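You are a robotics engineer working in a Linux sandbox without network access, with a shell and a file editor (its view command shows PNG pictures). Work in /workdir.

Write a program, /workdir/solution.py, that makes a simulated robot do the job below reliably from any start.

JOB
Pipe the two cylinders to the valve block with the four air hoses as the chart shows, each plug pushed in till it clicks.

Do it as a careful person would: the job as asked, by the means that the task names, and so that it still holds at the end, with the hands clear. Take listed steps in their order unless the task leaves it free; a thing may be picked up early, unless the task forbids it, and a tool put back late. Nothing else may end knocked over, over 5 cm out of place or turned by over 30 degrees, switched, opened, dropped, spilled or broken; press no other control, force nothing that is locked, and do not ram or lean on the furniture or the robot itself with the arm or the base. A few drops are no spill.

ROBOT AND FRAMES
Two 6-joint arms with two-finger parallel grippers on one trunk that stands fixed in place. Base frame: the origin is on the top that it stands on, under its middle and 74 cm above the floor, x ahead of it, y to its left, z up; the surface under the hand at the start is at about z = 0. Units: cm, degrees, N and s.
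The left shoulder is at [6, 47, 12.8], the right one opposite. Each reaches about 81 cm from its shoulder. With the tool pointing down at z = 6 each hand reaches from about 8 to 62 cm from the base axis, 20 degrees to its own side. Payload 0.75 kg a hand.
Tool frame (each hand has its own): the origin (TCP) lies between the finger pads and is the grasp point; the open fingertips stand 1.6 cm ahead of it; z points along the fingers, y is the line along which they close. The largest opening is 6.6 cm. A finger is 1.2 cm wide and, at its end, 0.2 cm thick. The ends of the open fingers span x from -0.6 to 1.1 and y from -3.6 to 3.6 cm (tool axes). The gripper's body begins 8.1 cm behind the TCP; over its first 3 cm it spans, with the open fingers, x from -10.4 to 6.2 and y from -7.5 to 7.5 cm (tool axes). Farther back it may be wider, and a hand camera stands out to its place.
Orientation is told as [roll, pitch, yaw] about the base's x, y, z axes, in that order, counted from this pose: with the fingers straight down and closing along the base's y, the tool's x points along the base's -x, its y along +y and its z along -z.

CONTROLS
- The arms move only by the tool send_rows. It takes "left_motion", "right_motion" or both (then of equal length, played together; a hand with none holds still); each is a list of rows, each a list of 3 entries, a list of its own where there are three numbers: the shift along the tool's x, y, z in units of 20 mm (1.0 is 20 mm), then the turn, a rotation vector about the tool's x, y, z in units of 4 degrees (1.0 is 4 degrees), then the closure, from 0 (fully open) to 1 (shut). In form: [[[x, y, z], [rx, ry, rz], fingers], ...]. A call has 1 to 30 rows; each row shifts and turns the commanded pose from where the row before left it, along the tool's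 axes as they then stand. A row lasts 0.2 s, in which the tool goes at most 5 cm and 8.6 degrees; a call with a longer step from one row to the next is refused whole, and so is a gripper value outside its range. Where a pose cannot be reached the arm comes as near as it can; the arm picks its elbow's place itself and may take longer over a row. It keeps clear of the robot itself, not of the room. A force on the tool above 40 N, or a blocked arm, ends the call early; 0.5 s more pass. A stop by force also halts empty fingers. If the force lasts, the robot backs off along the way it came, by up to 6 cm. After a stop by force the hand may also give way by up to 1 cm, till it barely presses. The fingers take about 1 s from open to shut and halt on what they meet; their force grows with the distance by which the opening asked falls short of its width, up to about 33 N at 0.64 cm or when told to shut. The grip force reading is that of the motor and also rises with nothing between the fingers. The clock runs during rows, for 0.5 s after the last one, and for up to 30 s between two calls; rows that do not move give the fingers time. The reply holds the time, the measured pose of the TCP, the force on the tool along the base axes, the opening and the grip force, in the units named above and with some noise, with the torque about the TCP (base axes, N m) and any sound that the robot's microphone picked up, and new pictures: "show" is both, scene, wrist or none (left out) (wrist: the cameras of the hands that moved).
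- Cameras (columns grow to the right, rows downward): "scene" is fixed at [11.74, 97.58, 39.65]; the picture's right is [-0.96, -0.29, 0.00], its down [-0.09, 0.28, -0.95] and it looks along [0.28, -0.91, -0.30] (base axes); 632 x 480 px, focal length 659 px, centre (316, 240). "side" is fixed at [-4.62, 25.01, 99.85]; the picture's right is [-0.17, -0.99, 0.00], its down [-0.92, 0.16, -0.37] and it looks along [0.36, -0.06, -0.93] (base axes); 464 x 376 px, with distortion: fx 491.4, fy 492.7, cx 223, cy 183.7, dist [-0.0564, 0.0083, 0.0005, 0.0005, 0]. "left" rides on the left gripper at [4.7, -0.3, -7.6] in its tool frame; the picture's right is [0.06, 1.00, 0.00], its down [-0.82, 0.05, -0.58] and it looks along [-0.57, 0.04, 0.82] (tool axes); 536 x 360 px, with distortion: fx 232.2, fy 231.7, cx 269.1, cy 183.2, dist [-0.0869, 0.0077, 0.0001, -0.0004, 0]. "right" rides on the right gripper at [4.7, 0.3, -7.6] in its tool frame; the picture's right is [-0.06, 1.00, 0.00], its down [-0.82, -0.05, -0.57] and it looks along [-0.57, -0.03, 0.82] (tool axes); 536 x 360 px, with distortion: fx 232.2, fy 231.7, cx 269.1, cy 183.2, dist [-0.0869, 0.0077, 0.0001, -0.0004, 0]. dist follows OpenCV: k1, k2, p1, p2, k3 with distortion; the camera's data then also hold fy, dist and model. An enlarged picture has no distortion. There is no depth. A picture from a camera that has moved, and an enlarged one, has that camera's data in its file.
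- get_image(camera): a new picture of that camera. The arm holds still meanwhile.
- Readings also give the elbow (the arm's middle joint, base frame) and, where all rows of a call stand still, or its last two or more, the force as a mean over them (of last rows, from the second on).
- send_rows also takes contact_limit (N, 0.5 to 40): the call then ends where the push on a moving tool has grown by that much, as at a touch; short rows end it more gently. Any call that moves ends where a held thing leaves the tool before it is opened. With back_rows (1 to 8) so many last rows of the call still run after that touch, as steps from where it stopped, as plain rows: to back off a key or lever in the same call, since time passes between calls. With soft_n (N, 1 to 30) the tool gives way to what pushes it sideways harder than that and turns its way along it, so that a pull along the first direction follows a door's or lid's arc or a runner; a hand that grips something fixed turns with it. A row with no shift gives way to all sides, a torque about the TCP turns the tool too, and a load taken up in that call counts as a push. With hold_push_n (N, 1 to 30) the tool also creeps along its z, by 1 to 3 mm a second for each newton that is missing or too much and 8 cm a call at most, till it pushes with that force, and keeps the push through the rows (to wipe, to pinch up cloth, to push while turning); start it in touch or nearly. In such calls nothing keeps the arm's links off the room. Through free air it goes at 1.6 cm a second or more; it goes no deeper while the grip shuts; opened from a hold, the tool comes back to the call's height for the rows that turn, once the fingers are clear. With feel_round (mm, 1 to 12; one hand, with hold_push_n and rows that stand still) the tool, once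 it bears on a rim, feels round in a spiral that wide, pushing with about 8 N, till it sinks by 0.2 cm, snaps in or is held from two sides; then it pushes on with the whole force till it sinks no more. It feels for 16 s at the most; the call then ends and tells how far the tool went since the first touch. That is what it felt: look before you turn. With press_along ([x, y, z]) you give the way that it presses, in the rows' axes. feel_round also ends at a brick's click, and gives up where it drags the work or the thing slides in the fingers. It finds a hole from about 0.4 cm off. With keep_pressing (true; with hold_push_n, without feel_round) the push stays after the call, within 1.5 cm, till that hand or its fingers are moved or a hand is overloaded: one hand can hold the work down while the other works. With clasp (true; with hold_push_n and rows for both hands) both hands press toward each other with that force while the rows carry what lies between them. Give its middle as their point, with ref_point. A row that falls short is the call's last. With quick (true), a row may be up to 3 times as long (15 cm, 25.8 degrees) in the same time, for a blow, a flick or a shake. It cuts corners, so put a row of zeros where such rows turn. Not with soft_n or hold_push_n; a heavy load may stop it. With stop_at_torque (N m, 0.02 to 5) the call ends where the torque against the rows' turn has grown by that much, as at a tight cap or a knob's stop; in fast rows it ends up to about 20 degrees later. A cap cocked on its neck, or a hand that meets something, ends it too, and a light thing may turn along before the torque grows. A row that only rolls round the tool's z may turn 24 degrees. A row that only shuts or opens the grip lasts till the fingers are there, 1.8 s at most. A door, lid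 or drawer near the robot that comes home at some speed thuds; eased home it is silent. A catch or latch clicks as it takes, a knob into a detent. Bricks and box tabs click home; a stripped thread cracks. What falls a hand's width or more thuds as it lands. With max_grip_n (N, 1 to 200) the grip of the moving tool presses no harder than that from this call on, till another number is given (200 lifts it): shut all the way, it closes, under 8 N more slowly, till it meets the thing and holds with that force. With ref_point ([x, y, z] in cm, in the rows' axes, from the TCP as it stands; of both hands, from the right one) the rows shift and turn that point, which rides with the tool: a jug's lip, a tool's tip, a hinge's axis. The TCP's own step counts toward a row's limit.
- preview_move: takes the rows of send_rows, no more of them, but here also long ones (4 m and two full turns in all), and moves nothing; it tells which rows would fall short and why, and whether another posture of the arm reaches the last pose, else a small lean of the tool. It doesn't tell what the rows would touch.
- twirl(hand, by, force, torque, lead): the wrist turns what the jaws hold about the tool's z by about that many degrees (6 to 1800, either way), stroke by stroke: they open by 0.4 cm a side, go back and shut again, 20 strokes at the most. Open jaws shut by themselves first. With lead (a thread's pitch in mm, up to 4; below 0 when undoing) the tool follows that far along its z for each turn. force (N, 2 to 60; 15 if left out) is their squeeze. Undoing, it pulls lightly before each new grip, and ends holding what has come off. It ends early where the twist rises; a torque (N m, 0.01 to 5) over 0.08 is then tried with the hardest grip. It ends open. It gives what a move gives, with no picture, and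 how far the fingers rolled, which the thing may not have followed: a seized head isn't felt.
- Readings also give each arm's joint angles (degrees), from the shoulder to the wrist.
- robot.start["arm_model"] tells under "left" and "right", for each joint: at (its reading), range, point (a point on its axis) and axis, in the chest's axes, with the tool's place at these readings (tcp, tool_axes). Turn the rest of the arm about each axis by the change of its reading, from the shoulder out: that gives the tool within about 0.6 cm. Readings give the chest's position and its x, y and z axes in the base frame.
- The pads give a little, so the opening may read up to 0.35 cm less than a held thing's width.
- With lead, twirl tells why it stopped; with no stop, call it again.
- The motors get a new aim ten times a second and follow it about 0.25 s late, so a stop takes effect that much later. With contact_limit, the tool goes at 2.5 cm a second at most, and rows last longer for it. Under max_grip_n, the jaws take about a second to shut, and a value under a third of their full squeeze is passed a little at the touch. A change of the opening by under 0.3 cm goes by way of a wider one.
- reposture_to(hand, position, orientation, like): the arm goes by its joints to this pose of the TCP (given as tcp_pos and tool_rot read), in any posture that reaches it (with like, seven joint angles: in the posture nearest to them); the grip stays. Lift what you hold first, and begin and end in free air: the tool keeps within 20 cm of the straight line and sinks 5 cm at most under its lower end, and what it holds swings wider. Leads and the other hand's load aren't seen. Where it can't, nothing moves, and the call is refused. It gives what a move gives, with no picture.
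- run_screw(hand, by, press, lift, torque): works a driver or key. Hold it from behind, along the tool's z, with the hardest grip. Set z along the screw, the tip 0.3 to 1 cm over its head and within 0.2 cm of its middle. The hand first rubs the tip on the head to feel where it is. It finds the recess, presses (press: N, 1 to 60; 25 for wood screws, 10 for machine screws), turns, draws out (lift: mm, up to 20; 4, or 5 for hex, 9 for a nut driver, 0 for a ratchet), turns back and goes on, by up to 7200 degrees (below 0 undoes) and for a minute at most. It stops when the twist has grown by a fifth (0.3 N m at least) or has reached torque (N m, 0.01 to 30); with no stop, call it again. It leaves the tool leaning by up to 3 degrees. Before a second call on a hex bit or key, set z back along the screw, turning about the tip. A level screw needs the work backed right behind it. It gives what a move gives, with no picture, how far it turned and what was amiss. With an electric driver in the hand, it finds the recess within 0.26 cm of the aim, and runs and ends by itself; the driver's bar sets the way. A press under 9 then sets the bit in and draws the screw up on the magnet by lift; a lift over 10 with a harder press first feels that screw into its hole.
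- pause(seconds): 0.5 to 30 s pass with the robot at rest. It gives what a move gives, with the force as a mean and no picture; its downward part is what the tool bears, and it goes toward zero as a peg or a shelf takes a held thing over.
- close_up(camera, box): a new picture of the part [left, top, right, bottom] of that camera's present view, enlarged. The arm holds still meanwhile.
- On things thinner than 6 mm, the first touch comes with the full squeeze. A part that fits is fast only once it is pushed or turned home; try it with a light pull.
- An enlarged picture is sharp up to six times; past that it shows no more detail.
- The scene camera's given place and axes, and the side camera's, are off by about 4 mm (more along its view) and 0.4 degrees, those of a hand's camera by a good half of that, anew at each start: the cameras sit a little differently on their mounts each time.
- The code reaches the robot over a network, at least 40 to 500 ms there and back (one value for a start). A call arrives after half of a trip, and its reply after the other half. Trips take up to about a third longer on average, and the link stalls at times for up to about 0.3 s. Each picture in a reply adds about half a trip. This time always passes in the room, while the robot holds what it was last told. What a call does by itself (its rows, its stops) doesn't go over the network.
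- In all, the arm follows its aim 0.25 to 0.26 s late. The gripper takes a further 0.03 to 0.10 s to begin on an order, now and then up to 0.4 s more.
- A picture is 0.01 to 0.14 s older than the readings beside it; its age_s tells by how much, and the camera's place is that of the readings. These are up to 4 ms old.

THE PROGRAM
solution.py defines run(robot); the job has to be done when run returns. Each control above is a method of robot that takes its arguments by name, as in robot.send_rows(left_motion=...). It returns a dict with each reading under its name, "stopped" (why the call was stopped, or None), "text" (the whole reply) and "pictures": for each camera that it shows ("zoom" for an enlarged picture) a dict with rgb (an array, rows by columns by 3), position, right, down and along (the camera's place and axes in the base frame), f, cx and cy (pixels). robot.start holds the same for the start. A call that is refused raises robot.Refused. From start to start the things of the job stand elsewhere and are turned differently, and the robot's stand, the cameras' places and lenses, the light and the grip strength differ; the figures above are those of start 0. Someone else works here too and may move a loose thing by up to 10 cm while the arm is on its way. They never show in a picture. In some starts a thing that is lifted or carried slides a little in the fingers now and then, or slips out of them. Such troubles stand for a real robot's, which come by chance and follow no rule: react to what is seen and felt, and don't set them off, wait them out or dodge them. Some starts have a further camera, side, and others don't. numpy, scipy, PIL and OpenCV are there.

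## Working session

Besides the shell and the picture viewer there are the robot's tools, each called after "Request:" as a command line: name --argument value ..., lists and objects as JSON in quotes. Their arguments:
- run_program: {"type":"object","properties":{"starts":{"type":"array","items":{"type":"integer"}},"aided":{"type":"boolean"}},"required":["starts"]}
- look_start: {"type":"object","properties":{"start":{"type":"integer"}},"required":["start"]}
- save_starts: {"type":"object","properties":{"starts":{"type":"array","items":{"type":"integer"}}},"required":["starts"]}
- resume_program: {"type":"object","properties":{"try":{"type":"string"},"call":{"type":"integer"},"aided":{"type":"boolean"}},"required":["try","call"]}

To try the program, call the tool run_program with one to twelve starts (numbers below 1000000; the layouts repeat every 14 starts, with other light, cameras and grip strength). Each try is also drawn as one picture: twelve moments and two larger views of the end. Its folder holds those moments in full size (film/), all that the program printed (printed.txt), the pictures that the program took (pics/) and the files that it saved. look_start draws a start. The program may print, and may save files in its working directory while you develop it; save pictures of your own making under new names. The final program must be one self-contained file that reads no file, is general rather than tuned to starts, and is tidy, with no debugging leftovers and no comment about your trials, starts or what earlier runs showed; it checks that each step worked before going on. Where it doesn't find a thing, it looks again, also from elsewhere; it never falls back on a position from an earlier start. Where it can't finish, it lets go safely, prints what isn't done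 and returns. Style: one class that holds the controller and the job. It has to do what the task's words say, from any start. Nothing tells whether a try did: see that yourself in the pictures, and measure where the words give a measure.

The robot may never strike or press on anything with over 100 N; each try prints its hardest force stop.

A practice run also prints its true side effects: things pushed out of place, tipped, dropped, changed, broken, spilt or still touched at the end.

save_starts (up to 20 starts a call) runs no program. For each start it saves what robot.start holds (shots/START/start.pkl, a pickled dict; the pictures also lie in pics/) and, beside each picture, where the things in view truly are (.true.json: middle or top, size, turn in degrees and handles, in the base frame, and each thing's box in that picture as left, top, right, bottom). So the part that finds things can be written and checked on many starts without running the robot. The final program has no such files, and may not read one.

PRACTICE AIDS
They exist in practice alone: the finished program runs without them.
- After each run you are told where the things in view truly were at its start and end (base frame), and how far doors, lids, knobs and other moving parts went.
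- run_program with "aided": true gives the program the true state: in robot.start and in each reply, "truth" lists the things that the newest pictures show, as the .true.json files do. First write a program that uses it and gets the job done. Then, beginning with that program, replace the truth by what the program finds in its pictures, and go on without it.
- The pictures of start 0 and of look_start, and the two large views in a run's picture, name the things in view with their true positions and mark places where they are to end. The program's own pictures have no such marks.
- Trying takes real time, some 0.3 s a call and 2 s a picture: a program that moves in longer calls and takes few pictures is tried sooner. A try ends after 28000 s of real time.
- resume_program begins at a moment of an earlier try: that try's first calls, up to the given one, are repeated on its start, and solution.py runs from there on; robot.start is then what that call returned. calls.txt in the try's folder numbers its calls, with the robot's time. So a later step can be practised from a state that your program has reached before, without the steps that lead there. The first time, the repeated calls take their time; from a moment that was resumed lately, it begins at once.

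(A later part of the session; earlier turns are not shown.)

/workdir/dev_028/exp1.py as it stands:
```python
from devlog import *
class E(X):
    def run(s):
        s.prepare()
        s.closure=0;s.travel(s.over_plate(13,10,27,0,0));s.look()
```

```bash
cd /workdir; ls; ls dev; cat dev/exp1.py; cat dev/devlog.py
```

```text
dev
dev_016
dev_024
dev_028
pics
runs
shots
solution.py
start0
v
__pycache__
a.py
aid2.py
aided.py
arm.py
ba0.py
ba1.py
ba2.py
cal.pkl
calrun.py
ctl.py
design.py
design_r.py
devlog.py
dry.py
ed.py
exp1.py
fake.py
fits.py
fric.py
lay.py
lib.py
model_ba.py
mont.py
off.py
off2.py
p1_geo.py
p2_see.py
p3_arm.py
p4_job.py
plan.py
ring0.py
servo0.py
servo1.py
show.py
stiff.py
strip.py
t_chart.py
t_find.py
t_find2.py
t_held.py
t_lying.py
t_lying2.py
t_model.py
t_tip.py
t_trace.py
t_trace2.py
tag.py
vw.py
from devlog import *
class E(X):
    MAXT=1
    def shot(s):
        r=s.call('get_image',camera='scene');print('      ',[(t['centre'],t['yaw']) for t in r.get('truth') or [] if t['name'] in(s.col+' hose plug','air line chart')],s.now['right_tcp_pos'],s.now['right_ft_force'],s.now['left_ft_force'])
    def steady(h,y,yaw,side):
        ax=h.plate_axes@tool_axes(yaw,55);t=h.on_chart(np.array([y,9]))
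        h.closure=1.;h.travel((t-ax[:,2]*9+UP*5,ax),(t-ax[:,2]*5,ax),arches=(0,))
        for push,bias in((12,.05),(27,.28),(27,.28)):
            h.call('send_rows',**{h.side+'_motion':[[[0,0,0],[0,0,0],1]]*14},hold_push_n=push,keep_pressing=True,press_along=(ax.T@h.plate_axes@unit([.8,-bias*side,-.6])).tolist())
    def run(s):
        h=type(s)(s.robot,'right');h.line(*RIGHT_REST)
        s.find_plate((np.array([x, y, 30.0]), FINGERS_DOWN) for x, y in ((22, 17), (28, 17), (17, 20), (24, 27), (26, 7), (34, 17)))
        s.wanted=s.read_chart()
        caught=s.caught_hoses();print(caught)
        h.adopt(np.r_[np.zeros(11), s.calibration[11:]]);h.chart=s.chart
        if ('red',1) not in caught:
            h.col=s.col='blue'
            h.find_plate(h.reachable(((0, -13, 27, 10, 5, 15), (3, -10, 24, 10, 0, 35), (-2, -10, 28, 20, 0, 25))))
            h.travel(h.over_plate(20,-27,20,20,10))
            c=[p for p in h.loose_plugs(h.look(),'blue') if p[0]>.8 and p[2][1]<0];print(c)
            plug=h.close_in('blue',*c[0][1:])
            s.steady(6.,-20,-1);s.shot()
            h.shift=lambda by,**k:Arm.shift(h,by/4,**k)
            h.take('blue',plug);h.shot()
            for k in range(7):
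                try: Arm.shift(h,[-1,-2,0],step=.5)
                except RuntimeError as e: print(e)
                h.shot()
            h.grip(3);Arm.shift(h,UP*8);h.travel(h.over_plate(20,-22,20,20,10));h.look();s.shift(UP*4-s.pose()[1][:,2]*8);s.shot()
            return
        s.col='red'
        s.travel(s.over_plate(14,4,27,0,0))
        c=[p for p in s.loose_plugs(s.look(),'red') if p[0]>.8 and p[2][1]<0]
        plug=s.close_in('red',*c[0][1:]);s.take('red',plug)
        p,R=s.pose();ax=s.plate_axes@grip_axes(level(125),np.cross(level(125),UP))
        s.travel((s.on_plate(17,-2,9),s.plate_axes@spin(2,-60)@s.plate_axes.T@R),(s.on_plate(17,14,5),ax),arches=(0,));s.shot()
        h.steady(-13.,20,1);s.shot()
        for y in range(24,62,4):
            try: s.line(s.on_plate(23,y,4),s.plate_axes@grip_axes(level(95),np.cross(level(95),UP)),step=1.)
            except RuntimeError as e: print(e)
            s.shot()
            if s.opening()<.3: break
        s.travel((s.on_plate(18,28,6),s.pose()[1]),arches=(0,))
        s.grip(3);s.shift(UP*8);s.travel(s.over_plate(17,24,22,0,0));s.look();h.shift(UP*4-h.pose()[1][:,2]*8);s.shot()
import sys,pickle,inspect,os
from p4_job import *
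np.set_printoptions(precision=2,suppress=True,linewidth=170,legacy='1.25')
SKIP={'call','send','follow','line','shift','grip','nudge','travel','look','<lambda>','<genexpr>','<listcomp>'}
def overlay(v,fits,txt):
    im=np.clip((np.maximum(v.rgb,0)/255)**.7*255,0,255).astype(np.uint8).copy()
    for f in fits:
        for h in f.hulls: cv2.polylines(im,[(h*16).astype(np.int32)],True,(0,255,0),1,cv2.LINE_AA,4)
    cv2.putText(im,txt,(3,15),0,.5,(255,0,255),2);return im
class Logged:
    MAXT=3
    log=[];fits=[]
    def note(s,*w,view=None,fits=()):
        print('    >',*w)
        if w[0]=='TROUBLE':
            s.troubles=getattr(s,'troubles',0)+1
            if s.troubles>=s.MAXT: raise KeyboardInterrupt
        if view is not None: s.fits.append((len(s.log),w[0],cv2.imencode('.jpg',overlay(view,fits,f'{len(s.log)} {w[0]}')[...,::-1])[1]))
    def call(s,name,**k):
        st=[];f=sys._getframe(1)
        while f:
            if f.f_code.co_name not in SKIP and '/dev/' in f.f_code.co_filename: st.append(f.f_code.co_name)
            f=f.f_back
        o=super().call(name,**k);o=dict(o);o['tag']='<'.join(st[:2]);o['call']=name;o['args']=k;o['cal']=s.calibration;o['seated']=dict(s.seated);o['chart']=s.chart;o['side']=s.side;s.log.append(o)
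        ex=[l[:70] for l in o['text'].split('\n') if l.startswith(('heard','the left tool went'))]
        if 'left_tcp_pos' in o and name!='get_image':
            p,R=s.pose();print(len(s.log),o['tag'],o['time'],((p-s.origin)@s.plate_axes),'F',o[s.side+'_ft_force'],'w',o[s.side+'_gripper_width'],'R'*(s.side=='right'),(o['stopped'] or '')[:90],ex or '')
        else:
            T=o.get('truth') or [];P=s.where(HELD_CENTRE);tr=[t for t in T if t['name'].endswith('plug') and 'hose' in t['name']]
            ch=[(t['centre'],t['yaw']) for t in T if t['name']=='air line chart' and (abs(t['yaw']+90)>.5 or abs(t['centre'][1]-15)>.3)]
            row=min((18.3,23.3,28.3),key=lambda r:abs(r-s.origin[0]));P=(P-s.origin)@s.plate_axes
            tr=sorted(((t['name'].split()[0],(np.array(t['centre'])-[row,15,0]).round(1),t['tilt']) for t in tr),key=lambda t:np.linalg.norm(t[1]-P))[:1]
            print(len(s.log),'PIC',o['tag'],*tr,ch or '',ex or '')
        return o
    def go(s):
        s.log.clear();s.fits.clear();out=sys.stdout;sys.stdout=open('trace.txt','w',buffering=1)
        try: s.run()
        except KeyboardInterrupt: print('ABORT')
        finally: sys.stdout=out;print(''.join([l[:150] for l in open('trace.txt') if any(w in l for w in('TROUBLE','DONE','ABORT','Not done'))][-6:]));pickle.dump(s.log,open('log.pkl','wb'));pickle.dump(s.fits,open('fits.pkl','wb'))
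class X(Logged,Job): pass
```

```bash
cd /workdir; cat dev/p1_geo.py dev/p2_see.py
```

```text
from types import SimpleNamespace

import cv2
import numpy as np
from scipy import ndimage
from scipy.optimize import least_squares, linear_sum_assignment
from scipy.spatial.transform import Rotation

UP = np.array([0.0, 0.0, 1.0])
COLOURS = ('black', 'blue', 'red', 'yellow')

# The plate, in its own frame: the origin lies on the table under the middle of the valve row.
PORTS = {'1': (0, 5.4), '2': (0, 1.8), '3': (0, -1.8), '4': (0, -5.4),
         'LID DOWN': (5.6, 16.5), 'LID UP': (-0.8, 16.5),
         'LIFT DOWN': (5.6, -16.5), 'LIFT UP': (-0.8, -16.5)}
PORT_TOP = 4.6
# From right to left, so that the hand, which comes from the left, keeps out of the finished loops.
ORDER = ('LIFT DOWN', 'LIFT UP', '4', '1', '3', '2', 'LID UP', 'LID DOWN')
FITTINGS = np.array(
    [[-5.3, 9.7, -23, 23, 0, 0.8], [-2.8, 6.3, -7.6, 7.6, 0, 3.8], [3, 6.2, -6.6, 6.6, 0, 5],
     [2.4, 3.6, -9.8, 9.8, 1.6, 2.8]]
    + [box for y in (-16.5, 16.5) for box in ([-4, 7.6, y - 1.6, y + 1.6, 0, 3.9],
                                              [7.6, 10.2, y - 0.6, y + 0.6, 1.6, 2.8])]
    + [[x - 0.9, x + 0.9, y - 0.9, y + 0.9, 0, PORT_TOP] for x, y in PORTS.values()])

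# Turned parts as (place along the axis, radius). A plug's axis runs from its middle to its pin.
BARREL = ((1.235, 0.555), (1.15, 0.632), (-1.16, 0.632), (-1.36, 0.485))
PIN = ((2.21, 0.15), (1.98, 0.27), (1.235, 0.27))
FERRULE = ((-1.36, 0.41), (-2.16, 0.29))
COLLAR = ((0, 0.72), (-0.06, 0.828), (-0.3, 0.828))
MOUTH = ((0, 0.395),)
PLUG_RADIUS, PLUG_HALF, HOSE_RADIUS = 0.65, 2.2, 0.3

# The chart: its lower edge ahead of the valve row, its size, and each port's dot as (to the left, up the board).
CHART_EDGE, CHART_HALF_WIDTH, CHART_LENGTH, CHART_LEAN = 25.2, 21.0, 30.5, 31
CHART_DOTS = {'1': (4.55, 16.25), '2': (1.55, 16.25), '3': (-1.55, 16.25), '4': (-4.55, 16.25),
              'LID DOWN': (13.8, 21), 'LID UP': (13.8, 15.5), 'LIFT DOWN': (-13.8, 21), 'LIFT UP': (-13.8, 15.5)}

# The arms.
SHOULDERS = {'left': np.array([6.0, 47.0, 12.8]), 'right': np.array([6.0, -47.0, 12.8])}
UPPER_ARM, FOREARM, HAND, ELBOW_OFFSET = 30.585, 30.0, 19.97, 11.227
JOINT_LOW = np.array([-175, -104, 2, -175, -105, -175.0])
JOINT_HIGH = np.array([175, 70, 178, 175, 126, 175.0])
JOINT_PLAY = np.array([0.12, 0.5, 0.3, 0, 0, 0])
JOINT_SLIGHT = np.array([0.04, 0.15, 0.07, 0, 0, 0])
JOINT_STIFFNESS = np.array([1.0, 3.5, 3.5, 0.95, 2.8, 1.0])  # N m per degree
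FLANGE = np.array([[0, 0, 1.0], [0, 1, 0], [-1, 0, 0]])
FINGERS_DOWN = np.diag([-1.0, 1.0, -1.0])
FULL_OPENING = 6.6
GRIP_ANGLE = 60
GRIP_AHEAD = 1.2
WINDING_TILT = 16
FINGER_END = np.array([0.15, 0, 1.6])
FINGERTIPS = np.array([[0.88, -3.3, 1.6], [0.88, 3.3, 1.6]])
FINGER_SECTIONS = ((1.6, -0.6, 0.9, 0, 0.2), (0.4, -0.8, 1.2, 0, 0.8), (-1, -1.1, 1.5, 0.1, 1.4),
                   (-2.5, -1.4, 1.9, 0.3, 2), (-4, -1.8, 2.3, 0.5, 2.4), (-5.5, -2, 2.6, 0.7, 2.6),
                   (-7, -1.5, 1.5, 0.8, 2.6))
HAND_BOXES = (((-2.2, 2.4), (-7.5, 7.5), (-10.8, -8.1), (3, 9, 2)), ((4, 6.2), (-1.2, 1.2), (-9.6, -7.5), (2, 2, 2)),
              ((-10.4, -4), (-2.3, 2.3), (-12.5, -8.6), (4, 3, 2)), ((-2.7, 2.7), (-3, 3), (-21, -13), (2, 2, 3)))

HELD_ALONG = np.array([np.sin(np.radians(GRIP_ANGLE)), 0, np.cos(np.radians(GRIP_ANGLE))])
HELD_CENTRE = UP * GRIP_AHEAD + HELD_ALONG * 0.15
TRAVEL_HEIGHT = 17
RIGHT_REST = np.array([25, -40, 25.0]), FINGERS_DOWN

# Poses to look from: the tool's place on the plate, with its yaw, tilt and roll.
CALIBRATION_POSES = {'left': ((3, 9, 20, 10, -10, 30), (3, -6, 20, 0, 0, 20), (3, 1, 20, 5, -5, -25),
                              (5, 4, 22, -45, -10, -25), (-5, 9, 23, -30, 30, 20), (-12, 10, 29, -40, 30, 25)),
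                     'right': ((1, -15, 27, 0, 5, 10), (9, -16, 27, 0, -10, 45), (1, -12, 25, 5, 10, 40),
                               (3, -11, 21, 15, 0, 45), (2, -14, 25, 50, 5, 30))}
CHART_POSES = ((2, 3, 25, 0, 70), (0, 14, 26, -25, 60), (6, 0, 27, 0, 62), (4, 8, 23, -12, 68))
EDGE_POSES = ((10, -5, 24, -35, 12), (15, 24, 27, 0, 0))
CATCH_POSES = ((6, 0, 0, 0), (9, 0, 0, 8), (9, 4, -35, 15), (12, 7, -40, 25), (14, 10, -40, 35))
SURVEY_POSES = ((13, 19, 29, 0, 0), (14, 31, 27, 0, 0), (14, 4, 27, 0, 0), (2, 16, 30, 0, -5), (4, -4, 28, 0, -5),
                (20, 28, 26, 20, 10), (-6, 4, 30, 0, -10), (12, -12, 25, -20, 5))


# Geometry

def unit(v):
    return np.asarray(v, float) / np.linalg.norm(v)


def turn(axis, degrees=1.0):
    return Rotation.from_rotvec(np.asarray(axis, float) * np.radians(degrees)).as_matrix()


def spin(axis, degrees):
    """Rotation about base axis 0, 1 or 2."""
    c, s = np.cos(np.radians(degrees)), np.sin(np.radians(degrees))
    i, j = (axis + 1) % 3, (axis + 2) % 3
    m = np.eye(3)
    m[i, i], m[i, j], m[j, i], m[j, j] = c, -s, s, c
    return m


def turn_between(a, b):
    """Rotation vector in degrees, about the axes of a, that turns a into b."""
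    return Rotation.from_matrix(a.T @ b).as_rotvec(degrees=True)


def angle_between(a, b):
    return np.degrees(np.arccos(np.clip(unit(a) @ unit(b), -1, 1)))


def level(degrees):
    return spin(2, degrees)[:, 0]


def heading_of(v):
    return np.degrees(np.arctan2(v[1], v[0]))


def frame_of(along, across):
    across = unit(across - along * (across @ along))
    return np.array([along, across, np.cross(along, across)]).T


def grip_axes(along, across, angle=GRIP_ANGLE):
    """Tool axes that hold a plug pointing along, with the jaws closing across it."""
    return frame_of(along, across) @ spin(1, 90 - angle)


def tool_axes(yaw, tilt, roll=0):
    """Fingers that lean by tilt from straight down toward the heading yaw."""
    return spin(2, yaw) @ spin(1, -tilt) @ spin(0, roll) @ FINGERS_DOWN


def box_corners(box):
    return lattice(box[0:2], box[2:4], box[4:6], (2, 2, 2))


def poses_between(start, end, step, degrees=6):
    twist = turn_between(start[1], end[1])
    count = int(np.ceil(max(1, np.linalg.norm(end[0] - start[0]) / step, np.linalg.norm(twist) / degrees)))
    return [(start[0] + (end[0] - start[0]) * t, start[1] @ turn(twist, t)) for t in np.arange(1, count + 1) / count]


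def lattice(x, y, z, counts):
    spans = [np.linspace(*span, n) for span, n in zip((x, y, z), counts)]
    return np.array(np.meshgrid(*spans)).reshape(3, -1).T


def turned(profile):
    """Points on the surface of a turned part."""
    angles = np.linspace(0, 2 * np.pi, 48, endpoint=False)
    return np.vstack([np.c_[np.full(48, s), r * np.cos(angles), r * np.sin(angles)] for s, r in profile])


def finger_points(opening):
    """The corners of the two fingers, in the tool's frame."""
    return np.array([[[x, side * (opening / 2 + y), z] for z, x0, x1, y0, y1 in FINGER_SECTIONS
                      for x in (x0, x1) for y in (y0, y1)] for side in (-1, 1)])
from p1_geo import *


# Pictures. A view holds a white-balanced picture, its lens, and the camera's place and axes.

def camera_pose(picture):
    u, _, v = np.linalg.svd(np.array([picture['right'], picture['down'], picture['along']]).T)
    return np.array(picture['position'], float), u @ v


def bent(view, flat):
    k1, k2 = view.bend[:2]
    square = np.minimum((flat ** 2).sum(-1, keepdims=True), 4)
    return flat * (1 + square * (k1 + square * k2))


def project(view, points):
    local = (points - view.place) @ view.axes
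    return bent(view, local[..., :2] / np.maximum(local[..., 2:], 0.1)) * view.focal + view.middle


def sight(view, pixels):
    """Directions in which the pixels look."""
    flat = seen = (pixels - view.middle) / view.focal
    for _ in range(12):
        flat = flat + seen - bent(view, flat)
    rays = np.concatenate([flat, np.ones_like(flat[..., :1])], -1) @ view.axes.T
    return rays / np.linalg.norm(rays, axis=-1, keepdims=True)


def on_plane(view, pixels, point, normal=UP):
    rays = sight(view, pixels)
    return view.place + rays * ((point - view.place) @ normal / (rays @ normal))[..., None]


def sample(image, pixels):
    """The image's values at a two-dimensional array of pixels."""
    return cv2.remap(image, pixels.astype(np.float32), None, cv2.INTER_LINEAR, borderMode=cv2.BORDER_REPLICATE)


def in_picture(view, pixels, margin=0):
    return ((pixels >= margin) & (pixels <= np.array(view.rgb.shape[1::-1]) - 1 - margin)).all(-1)


def grey_gains(rgb):
    """The factors that take the colour cast out of a picture of mostly grey things."""
    logs = np.log(rgb[::2, ::2].reshape(-1, 3) + 2.0)
    logs = logs[(logs.mean(1) > np.log(55)) & (logs.max(1) < np.log(250))]
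    casts = logs - logs.mean(1, keepdims=True)
    cast = np.median(casts, 0)
    for _ in range(3):
        off = np.linalg.norm(casts - cast, axis=1)
        cast = casts[off <= np.percentile(off, 60)].mean(0)
    return np.exp(-cast).astype(np.float32)


def tint(rgb, colour):
    """How much each pixel has of a colour: as a level that mixes linearly, and as a likeness from 0 to 1."""
    r, g, b = np.moveaxis(rgb, -1, 0)
    if colour == 'black':
        bright = rgb.max(-1)
        grey = np.clip(2 - (bright - rgb.min(-1)) / (0.25 * bright + 8), 0, 1)
        return -bright, np.clip(1.9 - bright / (0.42 * np.percentile(bright, 75) + 5), 0, 1) * grey
    amount, purity, full = {'red': (r - (g + b) / 2, r - np.maximum(g, b) - abs(g - b), 0.3),
                            'yellow': ((r + g) / 2 - b, np.minimum(r, g) - b - abs(r - g) / 2, 0.35),
                            'blue': (b - r, np.minimum(b - r, 2 * (g - r)), 0.4)}[colour]
    return amount, np.clip(purity / (rgb.max(-1) + 8) / full * 1.3 - 0.3, 0, 1)


def outline(view, place_points, part, spacing=3.0):
    """Points on the silhouette of a turned part, in its own frame, with their outward normals in the picture."""
    points = turned(part)
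    pixels = project(view, place_points(points))
    hull = cv2.convexHull(pixels.astype(np.float32), returnPoints=False).ravel()
    hull = np.r_[hull, hull[0]]
    sides = np.diff(pixels[hull], axis=0)
    lengths = np.linalg.norm(sides, axis=1) + 1e-9
    ends = np.r_[0, np.cumsum(lengths)]
    stops = np.linspace(0, ends[-1], int(np.clip(ends[-1] / spacing, 12, 300)), endpoint=False)
    side = np.searchsorted(ends, stops, 'right') - 1
    share = ((stops - ends[side]) / lengths[side])[:, None]
    normals = sides[side, ::-1] * [1, -1] / lengths[side, None]
    return points[hull[side]] * (1 - share) + points[hull[side + 1]] * share, normals, pixels[hull]


def outside(pixels, hulls, margin=2.0):
    return np.array([all(cv2.pointPolygonTest(hull.astype(np.float32), tuple(map(float, pixel)), True) < -margin
                         for hull in hulls) for pixel in pixels], bool)


def find_edges(amount, likeness, pixels, normals, reach, sign):
    """How far along each normal the best edge lies, and its strength. The tinted side is inside for sign 1,
    outside for sign -1; for sign 0 any edge counts."""
    steps = np.arange(-reach - 3, reach + 3.1, 0.5)
    across = pixels[:, None] + normals[:, None] * steps[:, None]
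    aside = normals[:, None, ::-1] * [1, -1]
    levels, likes = (sum(sample(image, across + aside * k) for k in (-1, 0, 1)) / 3 for image in (amount, likeness))
    fall = levels[:, 3:-7] - levels[:, 7:-3]
    change = np.clip((likes[:, :-10] - likes[:, 10:]) * sign, 0, 1) if sign else np.ones_like(fall)
    fall = np.maximum(fall * sign, 0) if sign else abs(fall)
    rows = np.arange(len(pixels))
    peaks = (fall[:, 1:-1] >= fall[:, :-2]) & (fall[:, 1:-1] >= fall[:, 2:])
    best = 1 + (peaks * (np.sqrt(fall) * change)[:, 1:-1] / (1 + (steps[6:-6] / reach) ** 2)).argmax(1)
    before, at, after = (fall[rows, best + k] for k in (-1, 0, 1))
    fine = np.clip((after - before) / (2 * np.maximum(2 * at - before - after, 1e-3)), -1, 1)
    strength = np.minimum(at / 12, 1) * np.minimum(change[rows, best] * 2, 1) * peaks[rows, best - 1]
    return steps[5 + best] + fine / 2, strength


def fit_parts(view, colour, parts, centre, frame, spread, start=np.zeros(5), reaches=(8, 5, 3, 2), hidden=()):
    """Fits turned parts, given as (profile, sign of the edge, weight), to the picture's edges. The five
    unknowns are shifts along the frame's axes and tilts about its last two; spread is how far each may be off."""
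    amount, likeness = tint(view.rgb, colour)
    grey = view.rgb.mean(-1)

    def placed(x, points):
        return centre + (x[:3] + points @ turn([0, x[3], x[4]]).T) @ frame.T

    x = np.array(start, float)
    for reach in reaches:
        found, covers = [], list(hidden)
        for profile, sign, weight in parts:
            points, normals, hull = outline(view, lambda p: placed(x, p), profile)
            pixels = project(view, placed(x, points))
            offsets, strength = find_edges(amount if sign else grey, likeness, pixels, normals, reach, sign)
            shown = in_picture(view, pixels, 4) & outside(pixels, hidden if sign else covers)
            found.append((points, normals, pixels + normals * offsets[:, None], strength * shown * weight))
            covers.append(hull)
        points, normals, edges, weights = (np.concatenate(column) for column in zip(*found))

        def misses(x):
            return ((project(view, placed(x, points)) - edges) * normals).sum(1)

        for _ in range(4):
            miss = misses(x)
            trust = np.sqrt(weights / (1 + (miss / (0.25 * reach)) ** 2)) / 0.9
            pull = 1 / spread / np.sqrt(1 + (x / spread / 2) ** 2)
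            slopes = np.array([(misses(x + d) - miss) * 1e3 for d in np.eye(5) / 1e3]).T
            x = x - np.linalg.lstsq(np.vstack([slopes * trust[:, None], np.diag(pull)]),
                                    np.r_[miss * trust, x * pull], rcond=None)[0]
    agree = (weights * (abs(misses(x)) < 1.2))[:len(found[0][0])]
    return SimpleNamespace(centre=placed(x, np.zeros(3)), along=frame @ turn([0, x[3], x[4]])[:, 0],
                           support=agree.mean(), hulls=covers[len(hidden):], dbg=(edges, weights, misses(x)))


def best_start(view, colour, profile, centre, frame, trials, margin=3.0):
    """Of the trial poses, given as for fit_parts, the one whose silhouette best encloses the colour."""
    likeness = cv2.GaussianBlur(tint(view.rgb, colour)[1], (0, 0), margin / 2)
    points, normals, _ = outline(view, lambda p: centre + p @ frame.T, profile, 2 * margin)
    turns = Rotation.from_rotvec(trials[:, 2:] * [0, 1, 1], degrees=True).as_matrix()
    pixels = project(view, centre + (trials[:, None, :3] + points @ turns.transpose(0, 2, 1)) @ frame.T)
    scores = (sample(likeness, pixels - normals * margin) - sample(likeness, pixels + normals * margin)).mean(1)
    return trials[scores.argmax()]


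def trial_poses(*spans):
    return np.array(np.meshgrid(*spans)).reshape(5, -1).T.astype(float)


def fit_held_plug(view, colour, centre, along):
    """The plug between the fingers. The view, the expected pose and the result are in the tool's frame."""
    frame = frame_of(along, np.eye(3)[1])
    trials = trial_poses(np.arange(-1.6, 1.61, 0.08), np.arange(-0.2, 0.21, 0.1), np.arange(-0.9, 0.91, 0.3), (-20, 0, 20), 0)
    start = best_start(view, colour, BARREL, centre, frame, trials)
    return fit_parts(view, colour, ((BARREL, 1, 1), (FERRULE, 0, 0.5), (PIN, 0, 0.5)), centre, frame,
                     np.array([1, 0.1, 0.5, 5, 2]), start * [1, 1, 1, 0.5, 1])


def fit_port(view, top, doubt, hidden=()):
    """The middle of the port that is expected at top."""
    frame = frame_of(UP, np.cross(UP, top - view.place))
    span = np.linspace(-doubt, doubt, int(doubt * 20) + 1)
    start = best_start(view, 'blue', COLLAR, top, frame, trial_poses(span, span, 0, 0, 0))
    return fit_parts(view, 'blue', ((COLLAR, 1, 1), (MOUTH, -1, 1)), top, frame,
                     np.array([0.1, 0.25, 0.2, 0.3, 0.3]), start, hidden=hidden)


def fit_lying_plug(view, colour, centre, along, doubt, hidden=()):
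    """The loose plug that is expected at centre, seen from above."""
    frame = frame_of(along, np.cross(UP, along))
    span = np.linspace(-doubt, doubt, 13)
    start = best_start(view, colour, BARREL, centre, frame, trial_poses(span, span, 0, 0, np.arange(-18, 19, 6)))
    return fit_parts(view, colour, ((BARREL, 1, 1), (FERRULE, 0, 0.5), (PIN, 0, 0.3)), centre, frame,
                     np.array([1, 1, 0.4, 2, 10]), start, hidden=hidden)


def covered(view, solids, grow=0):
    """A picture that is 1 where one of the convex solids shows."""
    mask = np.zeros(view.rgb.shape[:2], np.uint8)
    for points in solids:
        ahead = points[(points - view.place) @ view.axes[:, 2] > 0.8]
        if len(ahead) > 2:
            pixels = np.clip(project(view, ahead), -5000, 5000).astype(np.int32)
            cv2.fillConvexPoly(mask, cv2.convexHull(pixels), 1)
    return cv2.dilate(mask, np.ones((2 * grow + 1,) * 2, np.uint8)).astype(np.float32)


def find_lying_plugs(view, colour, hidden, doubtful, cell=0.16):
    """Plugs of a colour on the table as (score, centre, along): a barrel with a hose at one end only.
    The picture is masked where hidden, and counts less where doubtful."""
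    corner = np.r_[view.place[:2] - 36, PLUG_RADIUS]
    steps = np.arange(0, 72, cell)
    table = corner + np.stack([*np.meshgrid(steps, steps), np.zeros((len(steps),) * 2)], -1)
    pixels = project(view, table)
    slant = (table - view.place) @ view.axes
    shown = in_picture(view, pixels) & (slant[..., 2] > 0.55 * np.linalg.norm(slant, axis=-1))
    shown &= sample(hidden, pixels) < 0.5
    if not shown.any():
        return []
    flat = sample(view.rgb, pixels)
    amount, likeness = tint(flat, colour)
    if colour == 'black':
        filled = np.where(shown, -amount, np.median(-amount[shown])).clip(0, 255).astype(np.uint8)
        amount, least, cut = 1 + amount / (cv2.medianBlur(filled, 45) + 1.0), 0.55, 0.6
        amount = ndimage.grey_closing(amount, 3)
        likeness = 1 - np.max([tint(flat, other)[1] for other in COLOURS[1:]], 0)
    else:
        likeness, least, cut = ndimage.maximum_filter(likeness, 3), 15, 0.45
    strongest = ndimage.maximum_filter(cv2.GaussianBlur(amount * likeness * shown, (0, 0), 1.5), 13)
    likeness = (np.clip((amount / np.maximum(strongest, least) - cut) / 0.25, 0, 1) * likeness * shown).astype(np.float32)
    global DBG; DBG = flat, likeness, corner
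    blobs = cv2.GaussianBlur(likeness, (0, 0), 0.45 / cell)
    peaks = np.argwhere((blobs == ndimage.maximum_filter(blobs, 9)) & (blobs > 0.45))[:, ::-1]
    peaks = peaks[np.argsort(-blobs[peaks[:, 1], peaks[:, 0]])[:60]]
    shifts = (np.arange(-4, 5) + 1j * np.arange(-4, 5)[:, None]).ravel()
    headings = np.exp(1j * np.radians(np.arange(0, 360, 8)))
    found = []
    for peak in peaks:
        middles, ways = (a.reshape(-1, 1) for a in np.meshgrid(peak[0] + 1j * peak[1] + shifts, headings))

        def seen(along, across):
            spots = middles + ways * (np.array(along)[:, None] + 1j * np.array(across)).ravel() / cell
            return sample(likeness, np.stack([spots.real, spots.imag], -1)).reshape(-1, len(along), len(across))

        def line(sign):
            return seen(sign * np.array([2.5, 3.0, 3.5, 4.0]), np.arange(-0.6, 0.61, 0.2)).max(2).mean(1)

        body = seen((-1.1, -0.7, -0.3, 0.2, 0.6, 1), (-0.42, 0, 0.42))
        barrel = np.min([part.mean((1, 2)) for part in (body[:, :3], body[:, 3:], body[..., ::2])], 0)
        beside = seen((-0.9, -0.3, 0.3, 0.9), (-1, 1)).mean((1, 2)) + seen((-1.8, 1.65), (-0.55, 0.55)).mean((1, 2))
        scores = barrel - 0.6 * beside + 0.25 * (line(-1) - line(1)) - 0.2 * seen((-1.8, -1.6), (-0.15, 0, 0.15)).min((1, 2))
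        best = scores.argmax()
        middle, way = middles[best, 0] * cell, ways[best, 0]
        centre = corner + [middle.real, middle.imag, 0]
        score = scores[best] - 0.25 * sample(doubtful, project(view, centre[None, None]))[0, 0]
        found.append((score, centre, np.array([way.real, way.imag, 0])))
    found.sort(key=lambda plug: -plug[0])
    return [plug for k, plug in enumerate(found)
            if plug[0] > 0.5 and all(np.linalg.norm(plug[1] - better[1]) > 1.2 for better in found[:k])]


def find_fingertips(brightest, expected):
    """The outer corners of the two open fingers, in a picture that holds each pixel's brightest value."""
    corners = []
    for (u, v), inward in zip(expected, (1, -1)):
        offsets = np.stack(np.meshgrid(np.arange(-22, 22, 0.25), np.arange(-22, 22, 0.25)), -1)
        patch = sample(brightest, offsets + [u, v])
        dark = patch < (np.percentile(patch, 8) + np.percentile(patch, 60)) / 2
        labels = ndimage.label(ndimage.binary_opening(dark, iterations=2))[0]
        finger = offsets[labels == np.bincount(labels[labels > 0]).argmax()]
        corners.append(finger[(finger @ [0.54 * inward, -0.84]).argmax()] + [u, v])
    return np.array(corners)


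def find_rings(view):
    """Pixels of the holes in all blue rings."""
    r, b = view.rgb[..., 0], view.rgb[..., 2]
    blue = cv2.GaussianBlur((b - r) / (b + r + 30), (0, 0), 0.6)
    holes = []
    for threshold in (0.2, 0.27, 0.14):
        labels = ndimage.label(blue > threshold)[0]
        for number, box in enumerate(ndimage.find_objects(labels), 1):
            ring = labels[box] == number
            disc = ndimage.binary_fill_holes(ring)
            if not 35 < disc.sum() < 3000 or not 0 < (disc & ~ring).sum() < 0.35 * disc.sum():
                continue
            pixels = np.argwhere(disc)
            short, long = 2 * np.sqrt(np.linalg.eigvalsh(np.cov(pixels.T)))
            depth = np.maximum(0.9 * np.median(blue[box][ring]) - blue[box], 1e-6)
            hole = np.array(ndimage.center_of_mass(depth * (ndimage.binary_dilation(disc & ~ring) & disc)))
            round_enough = short > 0.4 * long and disc.sum() > 0.9 * np.pi * short * long
            centred = np.linalg.norm(hole - pixels.mean(0)) < 0.45 * long
            hole = hole[::-1] + [box[1].start, box[0].start]
            if round_enough and centred and all(np.linalg.norm(hole - other) > 3 for other in holes):
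                holes.append(hole)
    return np.array(holes).reshape(-1, 2)


def match_pattern(seen, model, most_turn, most_shift, tolerance):
    """Pairs (model index, seen index) for the similarity that lays most model points on seen ones."""
    seen, model = seen[:, 0] + 1j * seen[:, 1], model[:, 0] + 1j * model[:, 1]
    best, pairs = 0, []
    for a, b in zip(*np.triu_indices(len(model), 1)):
        for i, j in zip(*np.nonzero(~np.eye(len(seen), dtype=bool))):
            scale = (seen[j] - seen[i]) / (model[b] - model[a])
            shift = abs(seen[i] - model[a])
            if abs(np.log(abs(scale) + 1e-9)) > 0.25 or abs(np.angle(scale, deg=True)) > most_turn or shift > most_shift:
                continue
            gaps = abs((seen[i] + (model - model[a]) * scale)[:, None] - seen)
            allowed = tolerance + 0.08 * np.minimum(abs(model - model[a]), abs(model - model[b]))
            score = np.maximum(1 - (gaps.min(1) / allowed) ** 2, 0).sum() - 0.3 * shift / most_shift
            if score > best:
                best = score
                pairs = [(k, n) for k, n in enumerate(gaps.argmin(1))
                         if gaps[k, n] < allowed[k] and gaps[:, n].argmin() == k]
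    return pairs
```

```bash
cd /workdir; cat dev/p3_arm.py
```

```text
from p2_see import *


class Arm:
    """Drives the left arm and does the job. Poses are true ones: the readings corrected by the calibration."""

    def __init__(self, robot, side='left'):
        self.robot, self.side, self.shoulder = robot, side, SHOULDERS[side]
        self.now = robot.start
        self.closure = 0.0
        self.lag = np.zeros(6)
        self.body = np.vstack([lattice(*box) for box in HAND_BOXES])
        picture = robot.start['pictures'][self.side]
        self.gains = grey_gains(picture['rgb'])
        place, axes = self.reading()
        camera_place, camera_axes = camera_pose(picture)
        self.told_mount = axes.T @ (camera_place - place), axes.T @ camera_axes
        self.sightings = []
        self.fingertips = None
        self.adopt(np.r_[np.zeros(11), 23, 15, 0])
        self.chart = np.array([CHART_EDGE, 0, 0])
        self.wanted, self.seated = {}, {}
        self.held = None
        self.clicks = self.pops = 0

    def note(self, *words):
        pass

    # Kinematics

    def forward(self, q):
        base = spin(2, -q[0])
        elbow = self.shoulder + (base @ spin(1, q[1] + ELBOW_OFFSET))[:, 2] * UPPER_ARM
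        fore = base @ spin(1, q[1] + q[2] - 90)
        axes = fore @ spin(0, -q[3]) @ spin(1, q[4]) @ spin(0, -q[5]) @ FLANGE
        return elbow + fore[:, 0] * FOREARM + axes[:, 2] * HAND, axes

    def inverse(self, place, axes):
        """Joint angles for a pose, with the wrist bent forward."""
        wrist = place - axes[:, 2] * HAND - self.shoulder
        far = np.clip(np.linalg.norm(wrist), 1, UPPER_ARM + FOREARM - 1e-3)
        swing = heading_of(wrist)
        rise = 90 - angle_between(wrist, UP)
        upper = np.degrees(np.arccos((UPPER_ARM ** 2 + far ** 2 - FOREARM ** 2) / (2 * UPPER_ARM * far)))
        lower = np.degrees(np.arccos((FOREARM ** 2 + far ** 2 - UPPER_ARM ** 2) / (2 * FOREARM * far)))
        lift = 90 - rise - upper - ELBOW_OFFSET
        m = (spin(2, swing) @ spin(1, lower - rise)).T @ axes @ FLANGE.T
        return np.array([-swing, lift, lower - rise + 90 - lift, -np.degrees(np.arctan2(m[1, 0], -m[2, 0])),
                         np.degrees(np.arccos(np.clip(m[0, 0], -1, 1))), -np.degrees(np.arctan2(m[0, 1], m[0, 2]))])

    def carry_wrist(self, q, place, point=np.zeros(3)):
        """The first three joints that bring a point of the tool to place while the wrist's joints stay as in q."""
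        def where(angles):
            tcp, axes = self.forward(angles)
            return tcp + axes @ point

        q = q.copy()
        for _ in range(12):
            here = where(q)
            miss = place - here
            if miss @ miss < 1e-5:
                break
            slope = np.array([(where(q + d) - here) * 10 for d in np.eye(6)[:3] / 10]).T
            q[:3] += np.clip(np.linalg.solve(slope.T @ slope + 1e-4 * np.eye(3), slope.T @ miss), -10, 10)
        return q

    # Moving

    def call(self, name, **arguments):
        reply = getattr(self.robot, name)(**arguments)
        if self.side + '_tcp_pos' in reply:
            self.now = reply
        for line in reply['text'].splitlines():
            if line.startswith('heard'):
                self.clicks += 'snap' in line
                self.pops += 'pop' in line
        return reply

    def reading(self):
        axes = Rotation.from_euler('xyz', self.now[self.side + '_tool_rot'], degrees=True).as_matrix()
        return np.array(self.now[self.side + '_tcp_pos']), axes @ FINGERS_DOWN

    def joints(self):
        return self.inverse(*self.reading()) + self.offsets

    def pose(self):
        return self.forward(self.joints())

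    def force(self):
        return np.array(self.now[self.side + '_ft_force'])

    def opening(self):
        return self.now[self.side + '_gripper_width']

    def posture(self, place, axes):
        """The joint angles for a pose, or None where it is not within easy reach."""
        q = self.inverse(place, axes)
        read = q - self.offsets
        wrist = place - axes[:, 2] * HAND - self.shoulder
        easy = ((read > JOINT_LOW + 4).all() and (read < JOINT_HIGH - 3).all() and read[2] > 24 and read[4] > 18
                and np.hypot(*wrist[:2]) > 12)
        return q if easy else None

    def send(self, poses, **options):
        place, axes = self.reading()
        rows = []
        for goal in poses:
            for next_place, next_axes in poses_between((place, axes), goal, 4.8, 24 if options.get('quick') else 8.4):
                rows.append([(axes.T @ (next_place - place) / 2).tolist(),
                             (turn_between(axes, next_axes) / 4).tolist(), self.closure])
                place, axes = next_place, next_axes
        for first in range(0, len(rows), 30):
            reply = self.call('send_rows', **{self.side + '_motion': rows[first:first + 30]}, **options)
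            if reply['stopped']:
                self.lag = np.zeros(6)
                raise RuntimeError(reply['stopped'])
        return reply

    def follow(self, postures, **options):
        """Runs through postures. A joint that turns back is first led across the play of its friction.
        The lag is how far each joint's command lies ahead of the joint."""
        last = self.joints()
        play = before = np.clip(self.lag, -JOINT_PLAY, JOINT_PLAY)
        aims = []
        for q in postures:
            play = np.where(abs(q - last) > 0.03, np.sign(q - last) * JOINT_PLAY, play)
            aims.append(self.forward(q - self.offsets + play - before))
            last = q
        reply = self.send(aims, **options)
        self.lag = self.lag + play - before + last - self.joints() if len(aims) == 1 else play
        return reply

    def lead(self, lag):
        """Sets how far each joint's command lies ahead of the joint."""
        q = self.joints()
        self.send([self.forward(q - self.offsets + lag - self.lag)])
        self.lag = q + lag - self.joints()

    def relax(self):
        self.lead(np.zeros(6))

    def line(self, place, axes=None, step=3.0, **options):
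        start = self.pose()
        poses = poses_between(start, (place, start[1] if axes is None else axes), step)
        return self.follow([self.inverse(*pose) for pose in poses], **options)

    def shift(self, by, **options):
        return self.line(self.pose()[0] + by, **options)

    def grip(self, opening):
        self.closure = 1 - opening / FULL_OPENING
        return self.follow([self.joints()])

    def where(self, point):
        place, axes = self.pose()
        return place + axes @ point

    def nudge(self, point, by):
        """A small move of a point of the tool. The wrist, whose joints stick and slip, is left as it is."""
        q = self.joints()
        change = self.carry_wrist(q, self.where(point) + by, point) - q
        return self.follow([q + change * (abs(change) > JOINT_SLIGHT)])

    def dip(self, point):
        """How a point of the tool moves, and the shoulder turns, for 1 cm that the shoulder alone lowers it."""
        change = np.eye(6)[1] / 10
        place, axes = self.forward(self.joints() + change)
        way = place + axes @ point - self.where(point)
        return way / -way[2], change / -way[2]

    def creep(self, point, target, height, within=0.06, tries=6):
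        """Brings a point of the tool to a height from which the shoulder alone lowers it on to the target."""
        for _ in range(tries):
            way = self.dip(point)[0]
            miss = target - way * height - self.where(point)
            if np.linalg.norm(miss + way * miss[2]) < within and abs(miss[2]) < 0.1 + within:
                break
            self.nudge(point, miss * min(1, 1.5 / np.linalg.norm(miss)))

    def leg(self, start, end, arches):
        """Postures between two others: the wrist's joints turn evenly, the TCP runs straight or in an arch."""
        first, last = self.forward(start)[0], self.forward(end)[0]
        best = None
        for arch in arches:
            postures = [self.carry_wrist(start + (end - start) * t,
                                    first + (last - first) * t + UP * arch * min(1, 4 * t, 4 - 4 * t))
                        for t in np.linspace(0, 1, 21)[1:]]
            free = min(min(self.room(*self.forward(q), 3)) for q in postures[1:-2])
            if not ((postures - self.offsets > JOINT_LOW) & (postures - self.offsets < JOINT_HIGH)).all():
                free -= 10
            if best is None or free > best[0] + 0.3:
                best = free, postures
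            if free > 2:
                break
        if best[0] < 2: self.note('leg', round(best[0], 1), end.round())
        return best[1]

    def travel(self, *goals, arches=(0, 4, 8, 14), step=3.0):
        path = [self.joints()]
        for goal in goals:
            end = self.posture(*goal)
            if end is None:
                raise RuntimeError('a pose on the way is out of reach')
            path += self.leg(path[-1], end, arches)
        postures, last = [], self.forward(path[0])
        for a, b in zip(path, path[1:]):
            for t in np.arange(1, 13) / 12:
                q = a + (b - a) * t
                pose = self.forward(q)
                if np.linalg.norm(pose[0] - last[0]) > step or np.linalg.norm(turn_between(last[1], pose[1])) > 6:
                    postures.append(q)
                    last = pose
        return self.follow(postures + [path[-1]])

    # Room to move

    def on_plate(self, x, y, z=0.0):
        return self.origin + self.plate_axes @ [x, y, z]

    def over_plate(self, x, y, z, yaw, tilt, roll=0):
        return self.on_plate(x, y, z), self.plate_axes @ tool_axes(yaw, tilt, roll)

    def reachable(self, spots):
        return (self.over_plate(*spot) for spot in spots if self.posture(*self.over_plate(*spot)) is not None)

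    def port(self, name):
        return self.on_plate(*PORTS[name], PORT_TOP)

    def board(self):
        """The middle of the chart's lower edge, and its axes: backward, to the left and up the board."""
        return self.on_plate(*self.chart[:2]), self.plate_axes @ spin(2, self.chart[2]) @ spin(1, CHART_LEAN)

    def clearance(self, points):
        """Distance of each point from the fittings, the chart and the robot's own post and base."""
        local = (points - self.origin) @ self.plate_axes
        boxes = np.vstack([FITTINGS] + [[x - 0.7, x + 0.7, y - 0.7, y + 0.7, PORT_TOP, 9]
                                        for x, y in (PORTS[name] for name in self.seated)])
        out = np.maximum(boxes[:, 0::2] - local[:, None], local[:, None] - boxes[:, 1::2])
        fittings = (np.linalg.norm(np.maximum(out, 0), axis=2) + np.minimum(out.max(2), 0)).min(1)
        place, axes = self.board()
        board = (points - place) @ axes
        chart = np.maximum.reduce([-board[:, 0], abs(board[:, 1]) - CHART_HALF_WIDTH, board[:, 2] - CHART_LENGTH])
        post = np.hypot(points[:, 0], points[:, 1]) - 6
        base = np.hypot(*(points - self.shoulder)[:, :2].T) - np.where(points[:, 2] < 10, 11, 7)
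        return np.minimum.reduce([fittings, chart, post, base])

    def room(self, place, axes, opening):
        body = place + self.body @ axes.T
        fingers = place + finger_points(opening).reshape(-1, 3) @ axes.T
        return min(self.clearance(body).min(), body[:, 2].min()), self.clearance(fingers).min()

    # Looking and calibrating

    def look(self, at=None, times=1.0):
        """A view of the hand's camera, enlarged round a place where one is given."""
        if at is None:
            picture = self.call('get_image', camera=self.side)['pictures'][self.side]
        else:
            whole = self.placed(self.view_of(self.robot.start['pictures'][self.side]), self.joints() - self.offsets)
            size = np.array(whole.rgb.shape[1::-1])
            half = size / times / 2
            middle = np.clip(project(whole, at), half, size - half)
            box = [int(edge) for edge in (*(middle - half), *(middle + half))]
            picture = self.call('close_up', camera=self.side, box=box)['pictures']['zoom']
        return self.view_of(picture)

    def view_of(self, picture):
        place, axes = camera_pose(picture)
        axes = axes @ self.told_mount[1].T
        view = SimpleNamespace(rgb=picture['rgb'] * self.gains, bend=picture.get('dist', (0, 0)),
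                               focal=np.array([picture['f'], picture.get('fy', picture['f'])]),
                               middle=np.array([picture['cx'], picture['cy']]))
        return self.placed(view, self.inverse(place - axes @ self.told_mount[0], axes))

    def placed(self, view, read):
        place, axes = self.forward(read + self.offsets)
        return SimpleNamespace(**{**vars(view), 'read': read, 'tool': (place, axes),
                                  'place': place + axes @ self.mount[0], 'axes': axes @ self.mount[1]})

    def in_hand(self, view):
        return SimpleNamespace(**{**vars(view), 'place': self.mount[0], 'axes': self.mount[1]})

    def adopt(self, x):
        """Takes a calibration: five joint offsets, the camera's shift and turn, the plate's place and yaw."""
        self.calibration = x
        self.offsets = np.r_[0, x[:5]]
        self.mount = self.told_mount[0] + x[5:8], turn(x[8:11]) @ self.told_mount[1]
        self.origin, self.plate_axes = np.r_[x[11:13], 0], spin(2, x[13])

    def calibrate(self):
        """Fits the calibration to all sightings and returns their typical miss in pixels."""
        spread = np.r_[0.7, 0.7, 4, 4, 4, [0.25] * 3, [0.3] * 3, 1e3, 1e3, 1e3]

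        def misses(x):
            self.adopt(x)
            parts = [project(self.placed(view, view.read), np.array([self.port(name) for name in names])) - pixels
                     for view, names, pixels in self.sightings]
            if self.fingertips is not None:
                parts.append((project(self.in_hand(self.sightings[0][0]), FINGERTIPS) - self.fingertips) / 2)
            return np.concatenate(parts).ravel()

        fit = least_squares(lambda x: np.r_[misses(x) / 0.4, x / spread], self.calibration, loss='soft_l1', f_scale=2)
        return np.percentile(abs(misses(fit.x)), 75)

    def sight_ports(self, view):
        """Names the rings in a view and calibrates with them."""
        first = not self.sightings
        pixels = find_rings(view)
        seen = on_plane(view, pixels, UP * PORT_TOP)
        pairs = match_pattern(seen, np.array([self.port(name) for name in PORTS]), *((60, 30) if first else (15, 6)), 0.5)
        if len(pairs) < (6 if first else 5):
            return False
        self.sightings.append((view, [list(PORTS)[k] for k, _ in pairs], pixels[[n for _, n in pairs]]))
        miss = self.calibrate()
        self.note('ports', len(pairs), round(miss, 2), self.calibration)
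        return True

    def find_plate(self, poses):
        """Looks for the ports from these poses, then calibrates the arm on them from further ones."""
        self.closure = 0.0
        for pose in poses:
            self.travel(pose)
            view = self.look()
            gains = grey_gains(view.rgb)
            self.gains, view.rgb = self.gains * gains, view.rgb * gains
            if self.sight_ports(view):
                break
        else:
            raise RuntimeError('the plate was not found')
        brightest = view.rgb.max(-1)
        for pose in self.reachable(CALIBRATION_POSES[self.side]):
            self.travel(pose, step=3.5)
            view = self.look()
            self.sight_ports(view)
            brightest = np.maximum(brightest, view.rgb.max(-1))
        self.fingertips = find_fingertips(brightest, project(self.in_hand(view), FINGERTIPS))
        miss = self.calibrate()
        self.note('calibrated', len(self.sightings), round(miss, 2), self.calibration)
        if len(self.sightings) < 4 or miss > 1.5:
            raise RuntimeError(f'the {self.side} arm could not be calibrated on the ports')
```

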